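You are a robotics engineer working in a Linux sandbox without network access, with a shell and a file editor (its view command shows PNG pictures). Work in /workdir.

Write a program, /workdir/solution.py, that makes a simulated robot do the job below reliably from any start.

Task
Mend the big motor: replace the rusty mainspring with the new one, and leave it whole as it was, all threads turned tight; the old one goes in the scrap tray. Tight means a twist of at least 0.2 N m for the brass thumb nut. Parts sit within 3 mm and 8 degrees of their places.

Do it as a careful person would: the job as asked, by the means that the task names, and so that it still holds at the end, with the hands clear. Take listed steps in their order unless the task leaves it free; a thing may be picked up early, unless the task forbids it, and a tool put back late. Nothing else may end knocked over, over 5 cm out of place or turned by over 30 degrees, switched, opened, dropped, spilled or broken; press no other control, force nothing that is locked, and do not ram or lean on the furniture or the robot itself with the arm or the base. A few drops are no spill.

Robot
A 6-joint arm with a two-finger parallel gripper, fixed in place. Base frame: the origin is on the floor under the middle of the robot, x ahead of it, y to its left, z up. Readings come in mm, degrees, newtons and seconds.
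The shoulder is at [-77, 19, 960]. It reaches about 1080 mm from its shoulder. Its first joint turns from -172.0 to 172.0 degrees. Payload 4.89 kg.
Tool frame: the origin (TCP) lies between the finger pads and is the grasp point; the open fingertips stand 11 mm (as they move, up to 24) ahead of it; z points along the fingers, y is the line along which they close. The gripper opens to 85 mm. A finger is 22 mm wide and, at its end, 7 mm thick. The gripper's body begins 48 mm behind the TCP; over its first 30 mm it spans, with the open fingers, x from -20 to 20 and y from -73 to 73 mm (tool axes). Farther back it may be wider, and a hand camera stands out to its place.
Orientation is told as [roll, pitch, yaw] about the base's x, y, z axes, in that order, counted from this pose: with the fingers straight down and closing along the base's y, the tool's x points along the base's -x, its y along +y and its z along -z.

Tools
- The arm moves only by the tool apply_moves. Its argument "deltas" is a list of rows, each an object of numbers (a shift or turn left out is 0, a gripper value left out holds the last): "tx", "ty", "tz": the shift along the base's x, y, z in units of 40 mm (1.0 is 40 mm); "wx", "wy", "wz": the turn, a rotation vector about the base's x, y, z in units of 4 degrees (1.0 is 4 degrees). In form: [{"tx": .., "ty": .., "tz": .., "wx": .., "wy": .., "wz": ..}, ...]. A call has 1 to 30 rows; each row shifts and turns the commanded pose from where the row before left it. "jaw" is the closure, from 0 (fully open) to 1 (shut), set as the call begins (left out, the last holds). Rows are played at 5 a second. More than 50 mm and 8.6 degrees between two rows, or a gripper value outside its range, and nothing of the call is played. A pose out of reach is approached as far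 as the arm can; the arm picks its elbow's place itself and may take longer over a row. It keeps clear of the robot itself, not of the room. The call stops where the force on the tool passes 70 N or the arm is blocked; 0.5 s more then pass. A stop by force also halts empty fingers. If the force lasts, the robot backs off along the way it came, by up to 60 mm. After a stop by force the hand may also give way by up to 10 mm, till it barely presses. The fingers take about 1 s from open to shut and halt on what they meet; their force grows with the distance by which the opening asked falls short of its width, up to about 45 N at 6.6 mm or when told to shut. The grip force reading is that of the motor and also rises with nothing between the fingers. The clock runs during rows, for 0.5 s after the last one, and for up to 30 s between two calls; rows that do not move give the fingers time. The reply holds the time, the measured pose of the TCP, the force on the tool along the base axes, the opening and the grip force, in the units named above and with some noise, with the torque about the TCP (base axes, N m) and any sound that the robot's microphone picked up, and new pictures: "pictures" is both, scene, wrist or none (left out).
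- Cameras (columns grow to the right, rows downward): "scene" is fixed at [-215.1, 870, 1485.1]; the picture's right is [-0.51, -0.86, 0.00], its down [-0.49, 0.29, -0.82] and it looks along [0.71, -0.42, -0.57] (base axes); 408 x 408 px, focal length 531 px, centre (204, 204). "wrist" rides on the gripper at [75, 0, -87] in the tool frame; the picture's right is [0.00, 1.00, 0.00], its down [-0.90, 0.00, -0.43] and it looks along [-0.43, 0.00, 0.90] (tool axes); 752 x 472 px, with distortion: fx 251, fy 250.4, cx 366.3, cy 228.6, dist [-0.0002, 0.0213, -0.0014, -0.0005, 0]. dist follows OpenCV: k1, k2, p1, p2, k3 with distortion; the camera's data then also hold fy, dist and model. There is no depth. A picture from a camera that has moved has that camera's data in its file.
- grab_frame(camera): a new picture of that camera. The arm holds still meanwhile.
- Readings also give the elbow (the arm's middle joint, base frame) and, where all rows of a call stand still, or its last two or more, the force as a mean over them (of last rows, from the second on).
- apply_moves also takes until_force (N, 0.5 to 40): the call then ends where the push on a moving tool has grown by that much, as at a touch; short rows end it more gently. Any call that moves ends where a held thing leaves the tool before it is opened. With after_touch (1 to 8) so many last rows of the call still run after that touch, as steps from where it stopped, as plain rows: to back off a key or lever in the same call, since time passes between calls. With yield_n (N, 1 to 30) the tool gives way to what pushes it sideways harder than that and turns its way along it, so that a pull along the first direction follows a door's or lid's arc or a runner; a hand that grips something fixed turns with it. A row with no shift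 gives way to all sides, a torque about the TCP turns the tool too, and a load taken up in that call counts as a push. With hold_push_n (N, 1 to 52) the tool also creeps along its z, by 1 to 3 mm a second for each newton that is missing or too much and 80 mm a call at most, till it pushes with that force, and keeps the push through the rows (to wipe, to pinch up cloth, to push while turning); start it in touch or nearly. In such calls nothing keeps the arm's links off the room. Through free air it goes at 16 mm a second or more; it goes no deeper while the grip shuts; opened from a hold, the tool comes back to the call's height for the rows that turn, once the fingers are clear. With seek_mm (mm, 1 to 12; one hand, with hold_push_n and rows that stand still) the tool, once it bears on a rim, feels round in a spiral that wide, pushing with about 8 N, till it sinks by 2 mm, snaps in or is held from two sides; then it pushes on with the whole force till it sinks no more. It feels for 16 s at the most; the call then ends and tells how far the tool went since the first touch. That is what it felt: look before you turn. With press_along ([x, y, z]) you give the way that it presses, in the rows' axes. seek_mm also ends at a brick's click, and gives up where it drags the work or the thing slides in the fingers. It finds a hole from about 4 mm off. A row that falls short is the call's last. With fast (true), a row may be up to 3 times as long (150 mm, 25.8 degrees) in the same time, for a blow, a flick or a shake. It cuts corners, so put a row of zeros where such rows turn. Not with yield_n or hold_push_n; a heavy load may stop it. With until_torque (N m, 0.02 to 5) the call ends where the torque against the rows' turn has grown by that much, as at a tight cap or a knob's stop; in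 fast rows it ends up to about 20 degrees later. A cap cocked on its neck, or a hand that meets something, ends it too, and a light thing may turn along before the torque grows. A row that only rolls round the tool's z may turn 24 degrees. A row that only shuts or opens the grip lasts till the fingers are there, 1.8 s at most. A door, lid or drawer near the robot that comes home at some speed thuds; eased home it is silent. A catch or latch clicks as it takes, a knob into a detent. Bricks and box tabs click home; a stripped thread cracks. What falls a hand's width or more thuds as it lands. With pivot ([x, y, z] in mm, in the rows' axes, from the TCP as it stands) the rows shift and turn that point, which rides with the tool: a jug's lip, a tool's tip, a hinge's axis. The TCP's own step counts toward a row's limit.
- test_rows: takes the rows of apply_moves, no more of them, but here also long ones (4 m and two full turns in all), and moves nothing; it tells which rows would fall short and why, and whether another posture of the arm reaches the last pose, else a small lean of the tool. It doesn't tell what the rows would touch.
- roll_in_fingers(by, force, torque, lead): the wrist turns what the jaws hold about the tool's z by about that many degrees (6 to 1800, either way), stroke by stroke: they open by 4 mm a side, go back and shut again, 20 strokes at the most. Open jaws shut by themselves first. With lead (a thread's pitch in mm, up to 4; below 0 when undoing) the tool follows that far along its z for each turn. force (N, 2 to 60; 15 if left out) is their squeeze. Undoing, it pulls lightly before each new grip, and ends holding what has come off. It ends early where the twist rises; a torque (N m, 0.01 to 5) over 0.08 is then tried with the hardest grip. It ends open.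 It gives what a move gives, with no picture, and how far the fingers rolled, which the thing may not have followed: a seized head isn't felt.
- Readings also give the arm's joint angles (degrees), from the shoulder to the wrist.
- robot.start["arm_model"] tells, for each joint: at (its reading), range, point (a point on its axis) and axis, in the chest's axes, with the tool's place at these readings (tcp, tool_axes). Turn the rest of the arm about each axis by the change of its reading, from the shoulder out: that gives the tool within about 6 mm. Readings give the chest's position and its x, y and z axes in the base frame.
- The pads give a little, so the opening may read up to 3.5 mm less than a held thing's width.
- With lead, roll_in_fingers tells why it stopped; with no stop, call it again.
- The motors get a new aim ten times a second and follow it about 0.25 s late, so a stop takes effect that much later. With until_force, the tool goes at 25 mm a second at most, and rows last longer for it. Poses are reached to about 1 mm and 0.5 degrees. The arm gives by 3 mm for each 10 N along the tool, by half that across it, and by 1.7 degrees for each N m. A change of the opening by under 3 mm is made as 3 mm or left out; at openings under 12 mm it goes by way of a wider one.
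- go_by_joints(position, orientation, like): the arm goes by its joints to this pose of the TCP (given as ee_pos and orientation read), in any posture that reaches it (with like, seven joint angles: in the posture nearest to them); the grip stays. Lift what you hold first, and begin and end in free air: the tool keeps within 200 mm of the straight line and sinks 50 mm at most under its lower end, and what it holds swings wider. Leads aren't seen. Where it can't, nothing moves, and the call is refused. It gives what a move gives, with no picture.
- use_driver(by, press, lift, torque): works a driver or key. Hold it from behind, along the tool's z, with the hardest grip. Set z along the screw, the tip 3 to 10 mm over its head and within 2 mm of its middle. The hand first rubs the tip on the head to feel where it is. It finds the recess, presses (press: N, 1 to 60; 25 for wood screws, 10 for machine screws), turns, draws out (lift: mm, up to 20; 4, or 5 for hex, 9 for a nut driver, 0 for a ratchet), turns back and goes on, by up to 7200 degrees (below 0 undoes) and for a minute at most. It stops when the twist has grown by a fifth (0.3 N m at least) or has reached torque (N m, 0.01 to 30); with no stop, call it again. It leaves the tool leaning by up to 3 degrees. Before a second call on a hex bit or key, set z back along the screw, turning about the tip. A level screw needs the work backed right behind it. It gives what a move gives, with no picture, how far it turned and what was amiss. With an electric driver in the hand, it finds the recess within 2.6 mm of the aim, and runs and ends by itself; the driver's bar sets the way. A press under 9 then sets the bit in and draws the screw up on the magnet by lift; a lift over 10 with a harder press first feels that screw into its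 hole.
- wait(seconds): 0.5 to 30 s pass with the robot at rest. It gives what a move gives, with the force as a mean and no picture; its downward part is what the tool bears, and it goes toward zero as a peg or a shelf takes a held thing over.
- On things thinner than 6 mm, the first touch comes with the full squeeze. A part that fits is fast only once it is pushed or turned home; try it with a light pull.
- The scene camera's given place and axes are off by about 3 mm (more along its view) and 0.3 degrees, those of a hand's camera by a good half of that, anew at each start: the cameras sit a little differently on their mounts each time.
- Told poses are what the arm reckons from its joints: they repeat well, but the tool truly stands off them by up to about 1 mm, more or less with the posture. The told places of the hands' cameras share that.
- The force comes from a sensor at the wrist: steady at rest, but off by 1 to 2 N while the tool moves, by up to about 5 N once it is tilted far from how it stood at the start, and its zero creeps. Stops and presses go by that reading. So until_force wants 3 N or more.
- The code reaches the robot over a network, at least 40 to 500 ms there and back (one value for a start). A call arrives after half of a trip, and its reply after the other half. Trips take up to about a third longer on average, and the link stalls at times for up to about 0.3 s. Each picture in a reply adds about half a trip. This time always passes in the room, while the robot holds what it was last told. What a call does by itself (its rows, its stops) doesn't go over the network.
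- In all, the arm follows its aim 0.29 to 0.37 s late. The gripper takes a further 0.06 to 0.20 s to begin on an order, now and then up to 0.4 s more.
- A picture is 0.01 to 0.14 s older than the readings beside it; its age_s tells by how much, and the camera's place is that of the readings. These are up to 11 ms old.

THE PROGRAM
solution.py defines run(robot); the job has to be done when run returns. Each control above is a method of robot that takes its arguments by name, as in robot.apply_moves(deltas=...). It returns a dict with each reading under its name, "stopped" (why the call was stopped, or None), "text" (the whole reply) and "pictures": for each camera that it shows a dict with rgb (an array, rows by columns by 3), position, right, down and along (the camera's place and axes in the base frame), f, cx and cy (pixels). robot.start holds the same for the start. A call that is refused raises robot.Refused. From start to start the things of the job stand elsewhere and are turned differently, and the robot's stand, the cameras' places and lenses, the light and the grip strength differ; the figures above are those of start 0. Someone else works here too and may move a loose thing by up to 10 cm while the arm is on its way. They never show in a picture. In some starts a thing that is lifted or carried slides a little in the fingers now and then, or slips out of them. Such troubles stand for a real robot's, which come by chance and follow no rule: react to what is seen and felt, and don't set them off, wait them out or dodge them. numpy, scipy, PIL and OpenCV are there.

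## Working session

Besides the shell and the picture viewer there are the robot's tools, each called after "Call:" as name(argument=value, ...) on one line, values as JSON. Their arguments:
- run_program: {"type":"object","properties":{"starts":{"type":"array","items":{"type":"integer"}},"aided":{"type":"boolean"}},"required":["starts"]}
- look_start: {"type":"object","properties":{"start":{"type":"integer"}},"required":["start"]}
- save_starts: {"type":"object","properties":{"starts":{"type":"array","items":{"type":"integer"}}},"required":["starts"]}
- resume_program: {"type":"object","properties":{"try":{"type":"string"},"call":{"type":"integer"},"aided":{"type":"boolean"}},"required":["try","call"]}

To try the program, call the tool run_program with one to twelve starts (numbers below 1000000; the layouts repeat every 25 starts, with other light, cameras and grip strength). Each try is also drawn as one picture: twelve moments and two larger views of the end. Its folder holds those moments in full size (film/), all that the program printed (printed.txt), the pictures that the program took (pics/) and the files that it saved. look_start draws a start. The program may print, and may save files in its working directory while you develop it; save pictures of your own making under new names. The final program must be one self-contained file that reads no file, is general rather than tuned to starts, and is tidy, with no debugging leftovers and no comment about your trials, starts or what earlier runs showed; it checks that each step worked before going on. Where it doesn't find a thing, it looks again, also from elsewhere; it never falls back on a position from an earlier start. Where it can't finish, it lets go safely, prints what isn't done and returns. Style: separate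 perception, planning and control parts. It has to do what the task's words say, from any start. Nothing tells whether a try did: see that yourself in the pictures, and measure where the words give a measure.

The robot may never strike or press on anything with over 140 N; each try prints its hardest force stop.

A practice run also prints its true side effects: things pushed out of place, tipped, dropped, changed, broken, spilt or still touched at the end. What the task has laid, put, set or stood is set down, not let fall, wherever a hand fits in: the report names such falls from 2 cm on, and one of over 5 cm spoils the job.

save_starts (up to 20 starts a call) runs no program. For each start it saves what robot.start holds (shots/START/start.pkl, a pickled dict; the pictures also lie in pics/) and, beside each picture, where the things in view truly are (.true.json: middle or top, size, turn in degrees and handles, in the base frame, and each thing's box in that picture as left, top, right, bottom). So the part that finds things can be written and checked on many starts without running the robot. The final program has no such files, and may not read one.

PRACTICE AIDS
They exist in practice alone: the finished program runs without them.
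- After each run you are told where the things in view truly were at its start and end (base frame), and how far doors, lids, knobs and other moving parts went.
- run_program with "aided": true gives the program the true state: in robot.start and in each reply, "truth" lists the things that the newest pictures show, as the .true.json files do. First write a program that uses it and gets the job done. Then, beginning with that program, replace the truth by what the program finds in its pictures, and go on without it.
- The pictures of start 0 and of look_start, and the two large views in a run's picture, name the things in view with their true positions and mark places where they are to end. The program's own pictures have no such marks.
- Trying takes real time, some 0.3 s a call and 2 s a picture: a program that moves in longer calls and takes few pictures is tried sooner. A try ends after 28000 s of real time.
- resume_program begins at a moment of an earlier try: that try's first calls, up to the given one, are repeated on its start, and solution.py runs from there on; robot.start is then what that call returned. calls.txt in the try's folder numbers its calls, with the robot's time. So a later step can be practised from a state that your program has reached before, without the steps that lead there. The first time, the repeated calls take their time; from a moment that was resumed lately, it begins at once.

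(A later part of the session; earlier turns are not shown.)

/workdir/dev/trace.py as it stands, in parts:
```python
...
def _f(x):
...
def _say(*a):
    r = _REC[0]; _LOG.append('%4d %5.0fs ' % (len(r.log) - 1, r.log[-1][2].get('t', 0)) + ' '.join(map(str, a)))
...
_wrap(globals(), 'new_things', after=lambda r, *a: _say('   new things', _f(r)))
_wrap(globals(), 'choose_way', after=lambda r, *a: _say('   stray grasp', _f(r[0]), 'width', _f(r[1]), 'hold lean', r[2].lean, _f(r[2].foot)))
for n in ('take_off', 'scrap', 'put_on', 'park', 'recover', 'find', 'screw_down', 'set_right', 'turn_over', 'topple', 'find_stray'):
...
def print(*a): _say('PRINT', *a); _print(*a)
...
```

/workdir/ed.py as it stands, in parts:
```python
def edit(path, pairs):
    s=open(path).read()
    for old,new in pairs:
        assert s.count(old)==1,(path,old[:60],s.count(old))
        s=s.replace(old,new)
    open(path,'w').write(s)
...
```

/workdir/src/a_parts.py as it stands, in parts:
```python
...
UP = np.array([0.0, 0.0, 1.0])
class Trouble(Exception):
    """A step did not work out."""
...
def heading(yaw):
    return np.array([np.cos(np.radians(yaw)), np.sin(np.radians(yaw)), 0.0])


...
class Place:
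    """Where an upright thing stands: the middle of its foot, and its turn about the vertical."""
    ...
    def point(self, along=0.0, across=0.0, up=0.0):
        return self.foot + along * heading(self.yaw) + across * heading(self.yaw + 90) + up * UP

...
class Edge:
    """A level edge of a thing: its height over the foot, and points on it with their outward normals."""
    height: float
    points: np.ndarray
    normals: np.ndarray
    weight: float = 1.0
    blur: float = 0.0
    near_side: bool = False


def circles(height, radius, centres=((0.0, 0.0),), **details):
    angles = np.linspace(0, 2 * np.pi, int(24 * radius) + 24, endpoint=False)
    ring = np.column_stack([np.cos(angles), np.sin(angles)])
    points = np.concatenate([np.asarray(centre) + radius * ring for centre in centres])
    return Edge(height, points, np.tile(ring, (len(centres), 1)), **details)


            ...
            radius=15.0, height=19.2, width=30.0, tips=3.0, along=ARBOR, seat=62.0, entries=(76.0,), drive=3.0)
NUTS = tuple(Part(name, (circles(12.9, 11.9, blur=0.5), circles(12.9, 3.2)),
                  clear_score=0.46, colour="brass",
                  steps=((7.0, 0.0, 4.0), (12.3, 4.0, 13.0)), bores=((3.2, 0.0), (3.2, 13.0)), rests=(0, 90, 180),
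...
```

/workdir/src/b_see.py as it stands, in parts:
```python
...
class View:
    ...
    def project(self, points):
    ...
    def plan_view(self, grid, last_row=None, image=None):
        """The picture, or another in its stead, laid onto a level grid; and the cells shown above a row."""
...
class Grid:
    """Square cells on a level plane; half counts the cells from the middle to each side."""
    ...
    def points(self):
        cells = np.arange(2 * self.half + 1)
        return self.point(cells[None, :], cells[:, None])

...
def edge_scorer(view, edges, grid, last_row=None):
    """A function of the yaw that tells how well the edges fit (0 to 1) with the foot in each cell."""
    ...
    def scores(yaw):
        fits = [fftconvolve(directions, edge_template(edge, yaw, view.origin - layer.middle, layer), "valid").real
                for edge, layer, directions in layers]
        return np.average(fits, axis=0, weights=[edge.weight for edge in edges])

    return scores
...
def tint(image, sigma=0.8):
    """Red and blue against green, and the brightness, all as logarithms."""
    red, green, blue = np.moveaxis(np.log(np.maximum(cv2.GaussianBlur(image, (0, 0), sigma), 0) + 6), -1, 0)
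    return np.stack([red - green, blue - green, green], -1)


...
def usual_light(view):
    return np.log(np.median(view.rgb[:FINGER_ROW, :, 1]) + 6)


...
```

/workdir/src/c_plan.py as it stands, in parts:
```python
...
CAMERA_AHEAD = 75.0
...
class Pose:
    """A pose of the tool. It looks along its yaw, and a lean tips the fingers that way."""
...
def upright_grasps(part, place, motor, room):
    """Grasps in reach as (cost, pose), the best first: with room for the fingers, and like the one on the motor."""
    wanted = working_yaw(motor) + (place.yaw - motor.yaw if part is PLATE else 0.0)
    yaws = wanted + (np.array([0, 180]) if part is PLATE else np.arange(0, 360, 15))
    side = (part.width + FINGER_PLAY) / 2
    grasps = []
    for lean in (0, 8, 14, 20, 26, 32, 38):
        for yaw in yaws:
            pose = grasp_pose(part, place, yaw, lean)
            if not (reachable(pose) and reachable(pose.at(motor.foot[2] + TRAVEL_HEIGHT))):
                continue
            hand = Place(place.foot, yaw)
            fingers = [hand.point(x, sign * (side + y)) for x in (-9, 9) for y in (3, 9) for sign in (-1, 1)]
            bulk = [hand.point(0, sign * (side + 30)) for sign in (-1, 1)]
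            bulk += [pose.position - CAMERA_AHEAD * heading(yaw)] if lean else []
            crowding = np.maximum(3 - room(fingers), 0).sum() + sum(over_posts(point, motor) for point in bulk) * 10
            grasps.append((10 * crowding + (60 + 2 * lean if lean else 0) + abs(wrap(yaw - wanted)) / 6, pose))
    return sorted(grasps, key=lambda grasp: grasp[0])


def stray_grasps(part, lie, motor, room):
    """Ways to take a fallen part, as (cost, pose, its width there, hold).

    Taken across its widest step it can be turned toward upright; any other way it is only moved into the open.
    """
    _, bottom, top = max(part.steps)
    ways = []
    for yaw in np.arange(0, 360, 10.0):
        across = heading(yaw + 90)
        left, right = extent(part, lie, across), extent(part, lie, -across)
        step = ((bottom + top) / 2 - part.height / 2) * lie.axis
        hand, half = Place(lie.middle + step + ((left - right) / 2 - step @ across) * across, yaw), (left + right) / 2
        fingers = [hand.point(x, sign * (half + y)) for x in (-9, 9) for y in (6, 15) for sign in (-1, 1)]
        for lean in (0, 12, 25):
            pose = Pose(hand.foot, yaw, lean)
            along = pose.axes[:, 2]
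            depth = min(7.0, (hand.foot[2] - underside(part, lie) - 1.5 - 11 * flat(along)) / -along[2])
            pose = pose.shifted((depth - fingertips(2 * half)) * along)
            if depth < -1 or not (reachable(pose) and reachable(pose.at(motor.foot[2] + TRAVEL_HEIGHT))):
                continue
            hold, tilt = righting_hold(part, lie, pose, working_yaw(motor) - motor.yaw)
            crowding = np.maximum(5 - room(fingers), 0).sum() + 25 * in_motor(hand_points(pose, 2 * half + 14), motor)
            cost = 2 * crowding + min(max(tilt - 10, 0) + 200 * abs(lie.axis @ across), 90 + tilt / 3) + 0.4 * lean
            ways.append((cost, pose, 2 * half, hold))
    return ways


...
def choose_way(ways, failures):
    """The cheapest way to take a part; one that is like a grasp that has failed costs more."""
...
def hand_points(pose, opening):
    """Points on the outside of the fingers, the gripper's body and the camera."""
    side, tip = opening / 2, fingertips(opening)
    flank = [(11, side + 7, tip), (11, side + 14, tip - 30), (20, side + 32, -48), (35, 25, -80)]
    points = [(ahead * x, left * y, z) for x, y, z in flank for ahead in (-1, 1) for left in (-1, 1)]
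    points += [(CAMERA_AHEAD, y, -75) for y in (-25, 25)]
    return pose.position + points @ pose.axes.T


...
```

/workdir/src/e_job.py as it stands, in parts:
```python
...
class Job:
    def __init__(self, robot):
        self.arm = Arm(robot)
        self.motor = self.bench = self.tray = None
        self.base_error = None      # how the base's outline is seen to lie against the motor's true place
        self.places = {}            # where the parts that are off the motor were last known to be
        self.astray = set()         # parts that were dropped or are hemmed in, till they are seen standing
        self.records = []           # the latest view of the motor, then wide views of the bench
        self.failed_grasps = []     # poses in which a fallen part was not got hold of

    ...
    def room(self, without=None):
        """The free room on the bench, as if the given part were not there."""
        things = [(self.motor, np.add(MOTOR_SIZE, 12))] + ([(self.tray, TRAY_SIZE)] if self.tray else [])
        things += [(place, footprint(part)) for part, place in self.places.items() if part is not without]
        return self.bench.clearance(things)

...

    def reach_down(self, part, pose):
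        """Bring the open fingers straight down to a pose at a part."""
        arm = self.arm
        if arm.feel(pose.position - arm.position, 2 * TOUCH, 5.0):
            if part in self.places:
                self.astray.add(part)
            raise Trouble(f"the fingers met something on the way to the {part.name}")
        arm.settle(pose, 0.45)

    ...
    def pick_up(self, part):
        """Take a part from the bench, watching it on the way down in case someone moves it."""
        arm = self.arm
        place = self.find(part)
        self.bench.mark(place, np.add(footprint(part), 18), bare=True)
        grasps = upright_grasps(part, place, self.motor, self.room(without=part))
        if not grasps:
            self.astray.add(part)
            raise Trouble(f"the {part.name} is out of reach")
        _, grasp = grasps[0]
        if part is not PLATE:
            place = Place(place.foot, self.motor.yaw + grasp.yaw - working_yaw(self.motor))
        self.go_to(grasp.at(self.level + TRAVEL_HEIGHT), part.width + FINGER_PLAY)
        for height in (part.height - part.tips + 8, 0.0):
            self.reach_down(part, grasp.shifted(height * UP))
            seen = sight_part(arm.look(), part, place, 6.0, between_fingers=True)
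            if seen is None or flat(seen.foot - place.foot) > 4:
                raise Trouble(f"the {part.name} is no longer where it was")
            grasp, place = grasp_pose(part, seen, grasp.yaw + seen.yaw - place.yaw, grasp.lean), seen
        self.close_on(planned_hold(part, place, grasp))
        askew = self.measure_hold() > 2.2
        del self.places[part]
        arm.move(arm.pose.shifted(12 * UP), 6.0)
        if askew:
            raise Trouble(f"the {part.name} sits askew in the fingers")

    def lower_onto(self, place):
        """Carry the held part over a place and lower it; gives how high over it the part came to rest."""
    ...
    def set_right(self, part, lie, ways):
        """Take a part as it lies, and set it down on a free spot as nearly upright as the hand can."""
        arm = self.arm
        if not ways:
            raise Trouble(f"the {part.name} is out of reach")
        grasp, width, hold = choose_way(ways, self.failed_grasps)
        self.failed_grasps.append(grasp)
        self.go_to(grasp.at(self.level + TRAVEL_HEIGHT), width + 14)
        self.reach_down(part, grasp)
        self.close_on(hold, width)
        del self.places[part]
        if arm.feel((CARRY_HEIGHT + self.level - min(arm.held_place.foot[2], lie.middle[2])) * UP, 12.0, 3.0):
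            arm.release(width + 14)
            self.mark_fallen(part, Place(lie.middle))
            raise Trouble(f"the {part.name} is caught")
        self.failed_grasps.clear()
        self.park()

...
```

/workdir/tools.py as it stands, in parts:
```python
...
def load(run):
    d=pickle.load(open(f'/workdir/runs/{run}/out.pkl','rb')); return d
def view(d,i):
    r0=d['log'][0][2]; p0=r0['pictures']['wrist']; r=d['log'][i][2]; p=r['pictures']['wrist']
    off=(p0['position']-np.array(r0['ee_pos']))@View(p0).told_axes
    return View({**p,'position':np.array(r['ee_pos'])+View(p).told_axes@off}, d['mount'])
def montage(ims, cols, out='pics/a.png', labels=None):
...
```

```bash
cd /workdir; awk '/CHAOS drop second/{n++} n>=1' runs/029_start9/trace.txt | grep -v "survey" | head -50 | cut -c1-200; echo; awk '/CHAOS drop rusty/{n++} n>=1' runs/029_start12/trace.txt | head -30 | cut -c1-200
```

```text
 185   841s CHAOS drop second thumb nut f 0.35 lean 0 [636.0, 652.5, 873.6]
 186   842s PRINT the second thumb nut slipped out of the fingers; trying again
 186   842s > recover ( the second thumb nut slipped out of the fingers)
 187   844s > take_off ( second thumb nut)
 187   844s > find ( second thumb nut)
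 187   844s > find_stray ( second thumb nut)
 189   847s    new things ([593.8, 646.1, 772.5])
 201   870s    lie second thumb nut (0.44 <596.5 648.0 770.7 tilt 54 to -51>) fits 0.44/54 0.43/52 0.43/51 0.32/126 TRUE d=[-0.5, -1.0, 0.3] tilt 51 yaw 111.0
 201   870s > set_right ( second thumb nut <596.5 648.0 770.7 tilt 54 to -51> ..)
 201   870s    stray grasp [599.7 644.1 787.6 y130.0 l12] width 24.73 hold lean -40.0 [-8.1, -0.0, 25.6]
 205   901s     feel ([-0.6, 0.8, -95.1] 8.00 5.00) True [600.9, 643.5, 792.1]  w 38.3
 205   901s PRINT the fingers met something on the way to the second thumb nut; trying again
 205   901s > recover ( the fingers met something on the way to the second thumb nut)
 206   904s > take_off ( second thumb nut)
 206   904s > find ( second thumb nut)
 206   904s > find_stray ( second thumb nut)
 208   907s    new things ([593.2, 646.7, 772.5])
 220   930s    lie second thumb nut (0.44 <596.3 647.6 770.7 tilt 53 to -49>) fits 0.44/53 0.44/53 0.43/49 0.32/4 TRUE d=[-0.3, -0.6, 0.3] tilt 51 yaw 111.0
 220   930s > set_right ( second thumb nut <596.3 647.6 770.7 tilt 53 to -49> ..)
 220   930s    stray grasp [597.4 646.4 788.0 y160.0 l0] width 26.16 hold lean -45.0 [-9.1, -0.8, 25.0]
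 223   960s     feel ([0.4, -0.6, -94.6] 8.00 5.00) True [597.4, 647.0, 794.1]  w 39.9
 223   960s PRINT the fingers met something on the way to the second thumb nut; trying again
 223   960s > recover ( the fingers met something on the way to the second thumb nut)
 224   963s > take_off ( second thumb nut)
 224   963s > find ( second thumb nut)
 224   963s > find_stray ( second thumb nut)
 226   966s    new things ([594.1, 645.6, 772.5])
 238   988s    lie second thumb nut (0.37 <596.3 648.0 769.8 tilt 52 to -49>) fits 0.37/52 0.27/148 0.26/18 0.26/11 TRUE d=[-0.3, -1.0, 1.2] tilt 51 yaw 111.0
 238   988s > set_right ( second thumb nut <596.3 648.0 769.8 tilt 52 to -49> ..)
 238   988s    stray grasp [597.3 646.7 787.3 y20.0 l0] width 23.24 hold lean 20.0 [4.3, 1.5, 27.6]
 240  1014s     feel ([-0.4, 0.1, -95.9] 8.00 5.00) True [597.5, 646.9, 796.3]  w 37.6
 240  1014s PRINT the fingers met something on the way to the second thumb nut; trying again
 240  1014s > recover ( the fingers met something on the way to the second thumb nut)
 241  1016s > take_off ( second thumb nut)
 241  1016s > find ( second thumb nut)
 241  1016s > find_stray ( second thumb nut)
 243  1022s    new things ([593.0, 647.0, 772.5])
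 255  1044s    lie second thumb nut (0.42 <596.5 647.5 770.2 tilt 50 to -49>) fits 0.42/50 0.31/126 0.29/5 0.29/18 TRUE d=[-0.5, -0.5, 0.8] tilt 51 yaw 111.0
 255  1044s > set_right ( second thumb nut <596.5 647.5 770.2 tilt 50 to -49> ..)
 255  1044s    stray grasp [599.9 639.8 786.2 y110.0 l25] width 26.13 hold lean -20.0 [-3.6, 0.6, 25.8]
 259  1073s     feel ([0.2, 0.1, -96.6] 8.00 5.00) True [600.1, 640.0, 828.4]  w 40.3
 259  1073s PRINT the fingers met something on the way to the second thumb nut; trying again
 259  1073s > recover ( the fingers met something on the way to the second thumb nut)
 260  1075s > take_off ( second thumb nut)
 260  1075s > find ( second thumb nut)
 260  1075s > find_stray ( second thumb nut)
 264  1082s    new things ([593.3, 646.3, 772.5])
 276  1105s    lie second thumb nut (0.44 <596.3 647.6 770.6 tilt 53 to -47>) fits 0.44/53 0.42/48 0.32/146 0.31/148 TRUE d=[-0.3, -0.6, 0.4] tilt 51 yaw 111.0
 276  1105s > set_right ( second thumb nut <596.3 647.6 770.6 tilt 53 to -47> ..)
 276  1105s    stray grasp [597.4 646.4 787.9 y150.0 l0] width 26.02 hold lean -50.0 [-10.0, -0.5, 24.3]

 434  1533s CHAOS drop rusty mainspring f 0.76 lean 0 [729.9, 527.5, 872.9]
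 435  1535s PRINT the rusty mainspring slipped out of the fingers; trying again
 435  1535s > recover ( the rusty mainspring slipped out of the fingers)
 436  1536s > scrap ( rusty mainspring)
 438  1539s   sight_tray ( [749.7, 507.1, 760.7]) -> (749.3 506.7 760.7 y135.00)
 440  1542s   sight_tray ( [749.3, 506.7, 760.7] 0.15) -> (749.3 507.5 760.7 y135.00)
 440  1542s > find ( rusty mainspring)
 440  1542s > find_stray ( rusty mainspring)
 442  1547s    new things ()
 444  1552s    new things ([665.6, 567.1, 772.7] [545.7, 679.1, 772.7] [482.8, 743.5, 772.7] [476.1, 780.8, 772.7] [967.5, 785.8, 772.7] [900.6, 1079.4, 772.7])
 456  1577s    lie rusty mainspring (0.53 <668.8 567.1 769.4 tilt 180 to -170>) fits 0.53/180 0.35/14 0.35/1 0.35/14 TRUE d=[-0.8, 1.9, -0.4] tilt 180 yaw -160.0
 456  1577s > set_right ( rusty mainspring <668.8 567.1 769.4 tilt 180 to -170> ..)
 456  1577s    stray grasp [669.7 562.3 787.2 y100.0 l25] width 58.03 hold lean -60.0 [-21.5, 0.1, 32.3]
 466  1633s     feel ([0.0, 0.0, 82.4] 12.00 3.00) False [669.7, 562.7, 868.0] foot (663.9 595.4 847.9 y-79.89) w 55.7
 466  1633s > park ()
 466  1633s PRINT there is no free room on the bench for the rusty mainspring; trying again
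 466  1633s > recover ( there is no free room on the bench for the rusty mainspring)
 466  1633s > park ()
 466  1633s PRINT Stopped: there is no free room on the bench for the rusty mainspring. Not done: put the rusty mainspring in the scrap tray; put on the new mainspring; put on the train wheel; put on 
 466  1633s > recover ()
 466  1633s > park ()
 467  1640s     feel ([-0.0, -0.0, -92.2] 4.00) True [670.7, 562.3, 786.4] foot (664.9 595.0 766.3 y-79.89) w 55.7
```

```bash
cd /workdir; grep -n "NONE" runs/029_start22/trace.txt | tail -3 | cut -c1-170;  tail -22 runs/029_start22/trace.txt | cut -c1-170; cat > /tmp/x.py <<'EOF'
from tools import *
ims=[];lab=[]
for run,cs in (('029_start6',None),('029_start22',None)):
    d=load(run)
    s=[x for x in d['sights']][-3:]
    for x in s:
        v=view(d,x[0]); p=v.project(x[2]+6*UP).astype(int)
        im=v.rgb[max(p[1]-90,0):p[1]+90,max(p[0]-130,0):p[0]+130]
        ims.append(cv2.resize(im,None,fx=1.6,fy=1.6)); lab.append(f'{run} {x[0]} {x[-1]:.2f}')
        print(run,x[0],d['log'][x[0]][2]['ee_pos'],d['log'][x[0]][2]['orientation'])
montage(ims,3,labels=lab)
EOF
python3 - < /tmp/x.py
```

```text
454:1070  3638s    sight second thumb nut score 0.43 NONE TRUE d=[-74.0, 85.9, -1.2] tilt 0 yaw -72.0
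455:1072  3643s    sight second thumb nut score 0.18 NONE TRUE d=[298.8, -82.9, -1.2] tilt 0 yaw -72.0
465:1092  3695s    sight second thumb nut score 0.45 NONE TRUE d=[-335.8, 147.1, -1.2] tilt 0 yaw -72.0
1104  3720s > recover ( the second thumb nut is no longer where it was)
1105  3723s > put_on ( second thumb nut)
1109  3734s   motor (612.1 584.0 760.8 y-44.55)
1109  3734s > find ( second thumb nut)
1111  3742s    sight second thumb nut score 0.47 moved [-0.7, -2.2, 0.0] yaw 0.00 TRUE d=[-334.8, 149.4, -1.2] tilt 0 yaw -72.0
1116  3754s    sight second thumb nut score 0.39 moved [4.0, 5.1, 0.0] yaw 0.00 TRUE d=[-338.9, 144.3, -1.2] tilt 0 yaw -72.0
1116  3754s PRINT the second thumb nut is no longer where it was; trying again
1116  3754s > recover ( the second thumb nut is no longer where it was)
1117  3758s > put_on ( second thumb nut)
1121  3768s   motor (612.1 584.3 760.8 y-44.57)
1121  3768s > find ( second thumb nut)
1123  3776s    sight second thumb nut score 0.47 moved [0.0, 0.3, 0.0] yaw 0.00 TRUE d=[-334.8, 149.1, -1.2] tilt 0 yaw -72.0
1129  3791s    sight second thumb nut score 0.42 moved [4.3, 5.1, 0.0] yaw 0.00 TRUE d=[-339.2, 144.0, -1.2] tilt 0 yaw -72.0
1129  3791s PRINT the second thumb nut is no longer where it was; trying again
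1129  3791s > recover ( the second thumb nut is no longer where it was)
1130  3794s > put_on ( second thumb nut)
1134  3804s   motor (612.1 584.1 760.8 y-44.59)
1134  3804s > find ( second thumb nut)
1136  3813s    sight second thumb nut score 0.53 moved [-0.2, 0.2, 0.0] yaw 0.00 TRUE d=[-334.6, 148.8, -1.2] tilt 0 yaw -72.0
1141  3826s    sight second thumb nut score 0.42 moved [-3.4, 5.9, 0.0] yaw 0.00 TRUE d=[-331.2, 143.0, -1.2] tilt 0 yaw -72.0
1141  3826s PRINT Stopped: the second thumb nut is no longer where it was. Not done: put on the second thumb nut; put on the first thumb nut; put on the winding knob.
1141  3826s > recover ()
029_start6 978 [544.8, 665.0, 882.4] [0.0, 0.0, 135.0]
029_start6 981 [545.0, 665.0, 804.6] [0.0, 0.0, 135.0]
029_start6 984 [544.5, 664.9, 785.6] [0.0, 0.0, 135.0]
029_start22 1129 [845.6, 523.6, 806.7] [-0.1, -13.9, 0.4]
029_start22 1136 [807.8, 496.5, 883.0] [0.3, -0.1, 33.4]
029_start22 1141 [845.7, 524.3, 807.4] [0.0, -13.8, 0.3]
```

View /workdir/pics/a.png

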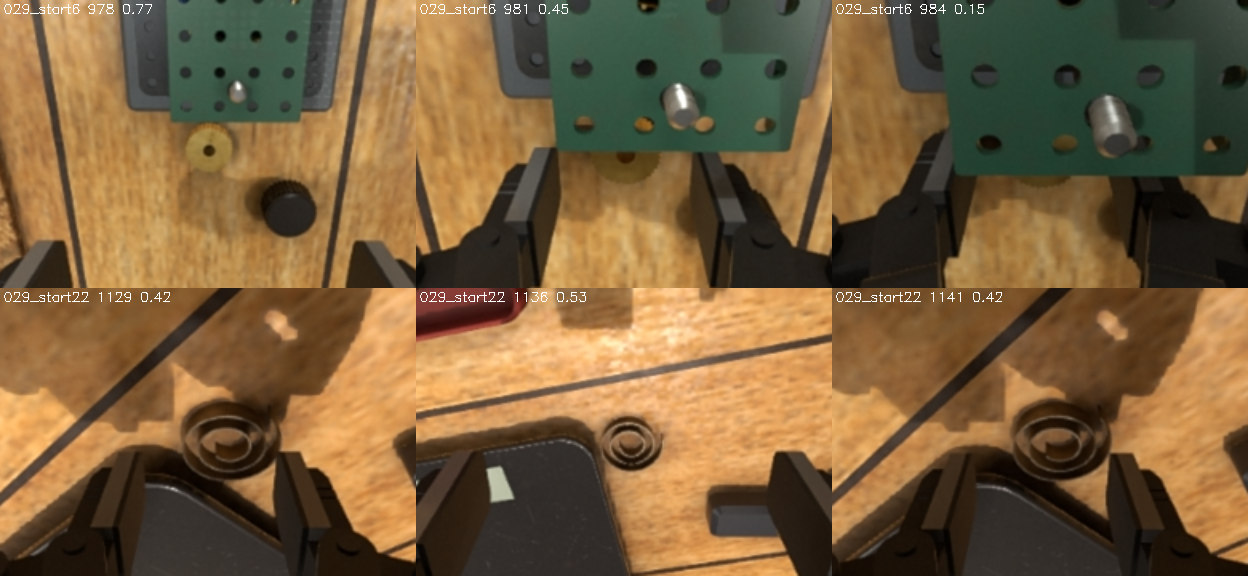

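```bash
cd /workdir; cat > /tmp/x.py <<'EOF'
import glob,re,numpy as np,collections
T=collections.defaultdict(list);F=collections.defaultdict(list)
for f in sorted(glob.glob('runs/0[12][0-9]_start*/trace.txt')):
    if int(f[5:8])<17: continue
    prev=''
    L=open(f).read().split('\n')
    infind=False
    for l in L:
        if '> find (' in l: infind=True
        m=re.search(r'sight (.*?) score ([\d.]+) (NONE|moved).*TRUE d=\[(.*?)\] tilt (\d+)',l)
        if m and infind:
            name=m[1].replace('first ','').replace('second ',''); d=np.array(eval(m[4])); s=float(m[2])
            if np.hypot(*d[:2])<3 and int(m[5])<3 and abs(d[2])<6: T[name].append((s,f[5:-10]))
            elif np.hypot(*d[:2])>25: F[name].append((s,f[5:-10]))
            if m[3]=='moved': infind=False
for n in T:
    print(n,len(T[n]),'true low',sorted(T[n])[:6]); print('    false',len(F[n]),sorted(F[n])[::-1][:8])
EOF
python3 - < /tmp/x.py
```

```text
new mainspring 166 true low [(0.85, '018_start19'), (0.86, '018_start24'), (0.86, '022_start19'), (0.86, '029_start19'), (0.87, '018_start19'), (0.87, '018_start24')]
    false 9 [(0.37, '018_start36'), (0.36, '018_start36'), (0.36, '018_start36'), (0.2, '023_start43'), (0.19, '018_start20'), (0.12, '023_start45'), (0.11, '029_start22'), (0.11, '017_start8')]
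winding knob 134 true low [(0.63, '029_start19'), (0.64, '018_start19'), (0.64, '018_start19'), (0.64, '022_start19'), (0.64, '028_start2'), (0.65, '022_start19')]
    false 285 [(0.45, '021_start0'), (0.43, '021_start0'), (0.42, '021_start2'), (0.41, '021_start0'), (0.4, '021_start0'), (0.4, '021_start0'), (0.39, '021_start2'), (0.39, '021_start0')]
thumb nut 265 true low [(0.54, '017_start10'), (0.57, '022_start19'), (0.58, '017_start10'), (0.59, '023_start50'), (0.59, '023_start50'), (0.59, '026_start5')]
    false 38 [(0.53, '029_start22'), (0.53, '018_start34'), (0.52, '018_start34'), (0.52, '018_start34'), (0.52, '018_start34'), (0.52, '018_start34'), (0.52, '018_start34'), (0.51, '018_start34')]
top plate 268 true low [(0.71, '023_start40'), (0.72, '025_start5'), (0.74, '029_start19'), (0.75, '027_start15'), (0.76, '024_start15'), (0.76, '024_start15')]
    false 57 [(0.63, '017_start12'), (0.58, '017_start12'), (0.51, '017_start12'), (0.24, '025_start20'), (0.12, '026_start11'), (0.12, '025_start44'), (0.11, '026_start11'), (0.11, '026_start11')]
ratchet wheel 118 true low [(0.57, '018_start19'), (0.59, '018_start19'), (0.62, '017_start15'), (0.62, '018_start19'), (0.63, '018_start19'), (0.63, '018_start21')]
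    false 3 [(0.18, '018_start19'), (0.14, '023_start50'), (0.13, '017_start6')]
train wheel 122 true low [(0.51, '029_start19'), (0.57, '017_start8'), (0.57, '028_start2'), (0.58, '017_start13'), (0.58, '017_start8'), (0.58, '018_start17')]
    false 8 [(0.44, '023_start41'), (0.41, '022_start20'), (0.23, '022_start20'), (0.15, '019_start23'), (0.14, '023_start48'), (0.13, '022_start20'), (0.12, '022_start20'), (0.1, '023_start41')]
rusty mainspring 83 true low [(0.47, '022_start19'), (0.49, '022_start19'), (0.5, '022_start19'), (0.5, '022_start19'), (0.5, '022_start19'), (0.5, '022_start19')]
    false 48 [(0.35, '029_start19'), (0.33, '029_start19'), (0.33, '029_start19'), (0.33, '029_start19'), (0.28, '029_start19'), (0.28, '029_start19'), (0.24, '022_start19'), (0.22, '029_start19')]
```

```bash
cd /workdir; cat > /tmp/x.py <<'EOF'
from tools import *
import re,os
rows=[]
for f in sorted(glob.glob('runs/0[12][0-9]_start*/trace.txt')):
    run=f[5:-10]
    if int(run[:3]) not in (17,18,22,23,29) or not os.path.exists(f'runs/{run}/out.pkl'): continue
    want={}
    infind=False
    for l in open(f):
        if '> find (' in l: infind=True
        m=re.search(r'^ *(\d+).*sight (.*?) score ([\d.]+) (NONE|moved).*TRUE d=\[(.*?)\] tilt (\d+)',l)
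        if m and infind:
            d=np.array(eval(m[5]))
            if 'nut' in m[2] and m[4]=='moved': want[int(m[1])]=np.hypot(*d[:2])<3
            if m[4]=='moved': infind=False
    if not want: continue
    d=load(run)
    for s in d['sights']:
        if s[0] in want and s[5] is not None:
            v=view(d,s[0]); p=Place(s[5])
            g=Grid(p.point(up=12.9),24,0.5); r=np.linalg.norm(g.points()-g.middle,axis=-1)
            t=tint(v.plan_view(g)[0])[(r>5)&(r<10)]
            sc=edge_scorer(v,(circles(12.9,7.5),),Grid(p.foot,2,0.25))(0)[2,2]
            rows.append((want[s[0]],run,s[0],round(s[-1],2),round(float(t[:,2].std()),3),round(float(np.median(t[:,2])-usual_light(v)),2),round(float(sc),2)))
    del d
T=[r for r in rows if r[0]]; F=[r for r in rows if not r[0]]
print(len(T),sorted(T,key=lambda r:-r[4])[:6]); print(sorted(T,key=lambda r:r[5])[:4]); print(sorted(T,key=lambda r:-r[6])[:4]); print(F)
EOF
python3 - < /tmp/x.py
```

```text
183 [(np.True_, '023_start43', 349, 0.68, 0.287, -0.49, 0.01), (np.True_, '023_start43', 110, 0.67, 0.286, -0.48, 0.01), (np.True_, '022_start34', 105, 0.79, 0.237, -0.32, -0.07), (np.True_, '022_start20', 538, 0.66, 0.234, -0.34, -0.01), (np.True_, '022_start34', 321, 0.77, 0.215, -0.32, -0.04), (np.True_, '022_start14', 120, 0.75, 0.214, -0.32, 0.01)]
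[(np.True_, '023_start43', 349, 0.68, 0.287, -0.49, 0.01), (np.True_, '023_start43', 110, 0.67, 0.286, -0.48, 0.01), (np.True_, '017_start10', 105, 0.58, 0.179, -0.36, 0.05), (np.True_, '017_start10', 336, 0.54, 0.136, -0.36, 0.02)]
[(np.True_, '017_start5', 332, 0.6, 0.114, -0.28, 0.07), (np.True_, '023_start50', 332, 0.61, 0.132, -0.31, 0.07), (np.True_, '017_start5', 104, 0.64, 0.165, -0.25, 0.06), (np.True_, '022_start23', 78, 0.72, 0.048, -0.1, 0.06)]
[(np.False_, '018_start34', 108, 0.5, 0.268, 0.45, 0.3), (np.False_, '018_start34', 329, 0.52, 0.269, 0.44, 0.28), (np.False_, '018_start34', 337, 0.51, 0.275, 0.44, 0.3), (np.False_, '018_start34', 350, 0.52, 0.264, 0.45, 0.32), (np.False_, '018_start34', 359, 0.52, 0.265, 0.45, 0.29), (np.False_, '018_start34', 367, 0.52, 0.269, 0.44, 0.37), (np.False_, '018_start34', 380, 0.51, 0.267, 0.45, 0.33), (np.False_, '018_start34', 388, 0.52, 0.266, 0.44, 0.33), (np.False_, '018_start34', 396, 0.53, 0.268, 0.46, 0.24), (np.False_, '029_start22', 1076, 0.47, 0.52, -0.28, 0.4), (np.False_, '029_start22', 1096, 0.48, 0.511, -0.24, 0.39), (np.False_, '029_start22', 1111, 0.47, 0.53, -0.32, 0.12), (np.False_, '029_start22', 1123, 0.47, 0.586, -0.26, 0.17), (np.False_, '029_start22', 1136, 0.53, 0.542, -0.3, 0.27)]
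```

```bash
cd /workdir; cat > /tmp/x.py <<'EOF'
from ed import edit, swap
edit('src/a_parts.py', [
('''    """A level edge of a thing: its height over the foot, and points on it with their outward normals."""
''','''    """A level edge of a thing: its height over the foot, and points on it with their outward normals.

    A weight below zero stands for an edge that the thing does not have.
    """
'''),
('''circles(12.9, 3.2)),
''','''circles(12.9, 3.2), circles(12.9, 7.5, weight=-1.0)),
'''),
])
edit('src/b_see.py', [
('''        return np.average(fits, axis=0, weights=[edge.weight for edge in edges])
''','''        weights = np.array([edge.weight for edge in edges])
        return np.tensordot(weights, fits, 1) / weights.clip(0).sum()
'''),
])
edit('src/c_plan.py', [
('''    """Grasps in reach as (cost, pose), the best first: with room for the fingers, and like the one on the motor."""
''','''    """Grasps in reach as (cost, pose), the best first.

    A good one has room for the fingers, a view that the motor does not block, and is like the one on the motor.
    """
'''),
('''            bulk += [pose.position - CAMERA_AHEAD * heading(yaw)] if lean else []
''','''            bulk += [pose.position - (CAMERA_AHEAD if lean else 30.0) * heading(yaw)]
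'''),
('''        for lean in (0, 12, 25):
            pose = Pose(hand.foot, yaw, lean)
''','''        for lean, aside in ((0, 0), (0, -6), (0, 6), (12, 0), (12, -6), (25, 0)):
            pose = Pose(hand.point(aside), yaw, lean)
'''),
('''            cost = 2 * crowding + min(max(tilt - 10, 0) + 200 * abs(lie.axis @ across), 90 + tilt / 3) + 0.4 * lean
            ways.append((cost, pose, 2 * half, hold))
''','''            askew = min(max(tilt - 10, 0) + 200 * abs(lie.axis @ across), 90 + tilt / 3)
            ways.append((2 * crowding + askew + 0.4 * lean + 3 * abs(aside), pose, 2 * half, hold))
'''),
('''    flank = [(11, side + 7, tip), (11, side + 14, tip - 30), (20, side + 32, -48), (35, 25, -80)]
''','''    flank = [(11, side, tip), (11, side + 7, tip), (11, side + 14, tip - 30), (20, side + 32, -48), (35, 25, -80)]
'''),
])
edit('src/e_job.py', [
('''        grasps = upright_grasps(part, place, self.motor, self.room(without=part))
        if not grasps:
            self.astray.add(part)
            raise Trouble(f"the {part.name} is out of reach")
        _, grasp = grasps[0]
''','''        grasp, = self.next_way(part, upright_grasps(part, place, self.motor, self.room(without=part)))
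'''),
('''            raise Trouble(f"the {part.name} sits askew in the fingers")
''','''            raise Trouble(f"the {part.name} sits askew in the fingers")
        self.failed_grasps.clear()
'''),
('''    def reach_down(self, part, pose):
''','''    def next_way(self, part, ways):
        """The way in which to take a part from the bench; it counts as failed until the part is lifted."""
        if not ways:
            self.astray.add(part)
            raise Trouble(f"the {part.name} is out of reach")
        way = choose_way(ways, self.failed_grasps)
        self.failed_grasps.append(way[0])
        return way

    def reach_down(self, part, pose):
'''),
('''        if not ways:
            raise Trouble(f"the {part.name} is out of reach")
        grasp, width, hold = choose_way(ways, self.failed_grasps)
        self.failed_grasps.append(grasp)
''','''        grasp, width, hold = self.next_way(part, ways)
'''),
('''# poses in which a fallen part was not got hold of''','''# poses in which a part was not got hold of'''),
])
edit('dev/trace.py', [
('''_say('   stray grasp', _f(r[0]), 'width', _f(r[1]), 'hold lean', r[2].lean, _f(r[2].foot)))''',
 '''_say('   way', _f(r[0]), *(('width', _f(r[1]), 'hold lean', r[2].lean, _f(r[2].foot)) if r[1:] else ())))'''),
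])
EOF
python3 - < /tmp/x.py; ./build.sh trace; awk 'length>120' src/*.py; grep -n "covered" src/*.py
```

```text
src/b_see.py:71:    def covered(self, place, size):
src/b_see.py:304:            changed &= ~grid.covered(cast, np.add(footprint(part), 5))
src/c_plan.py:156:        self.bare[self.grid.covered(place, size)] = bare
src/c_plan.py:162:            free &= ~self.grid.covered(place, size)
```

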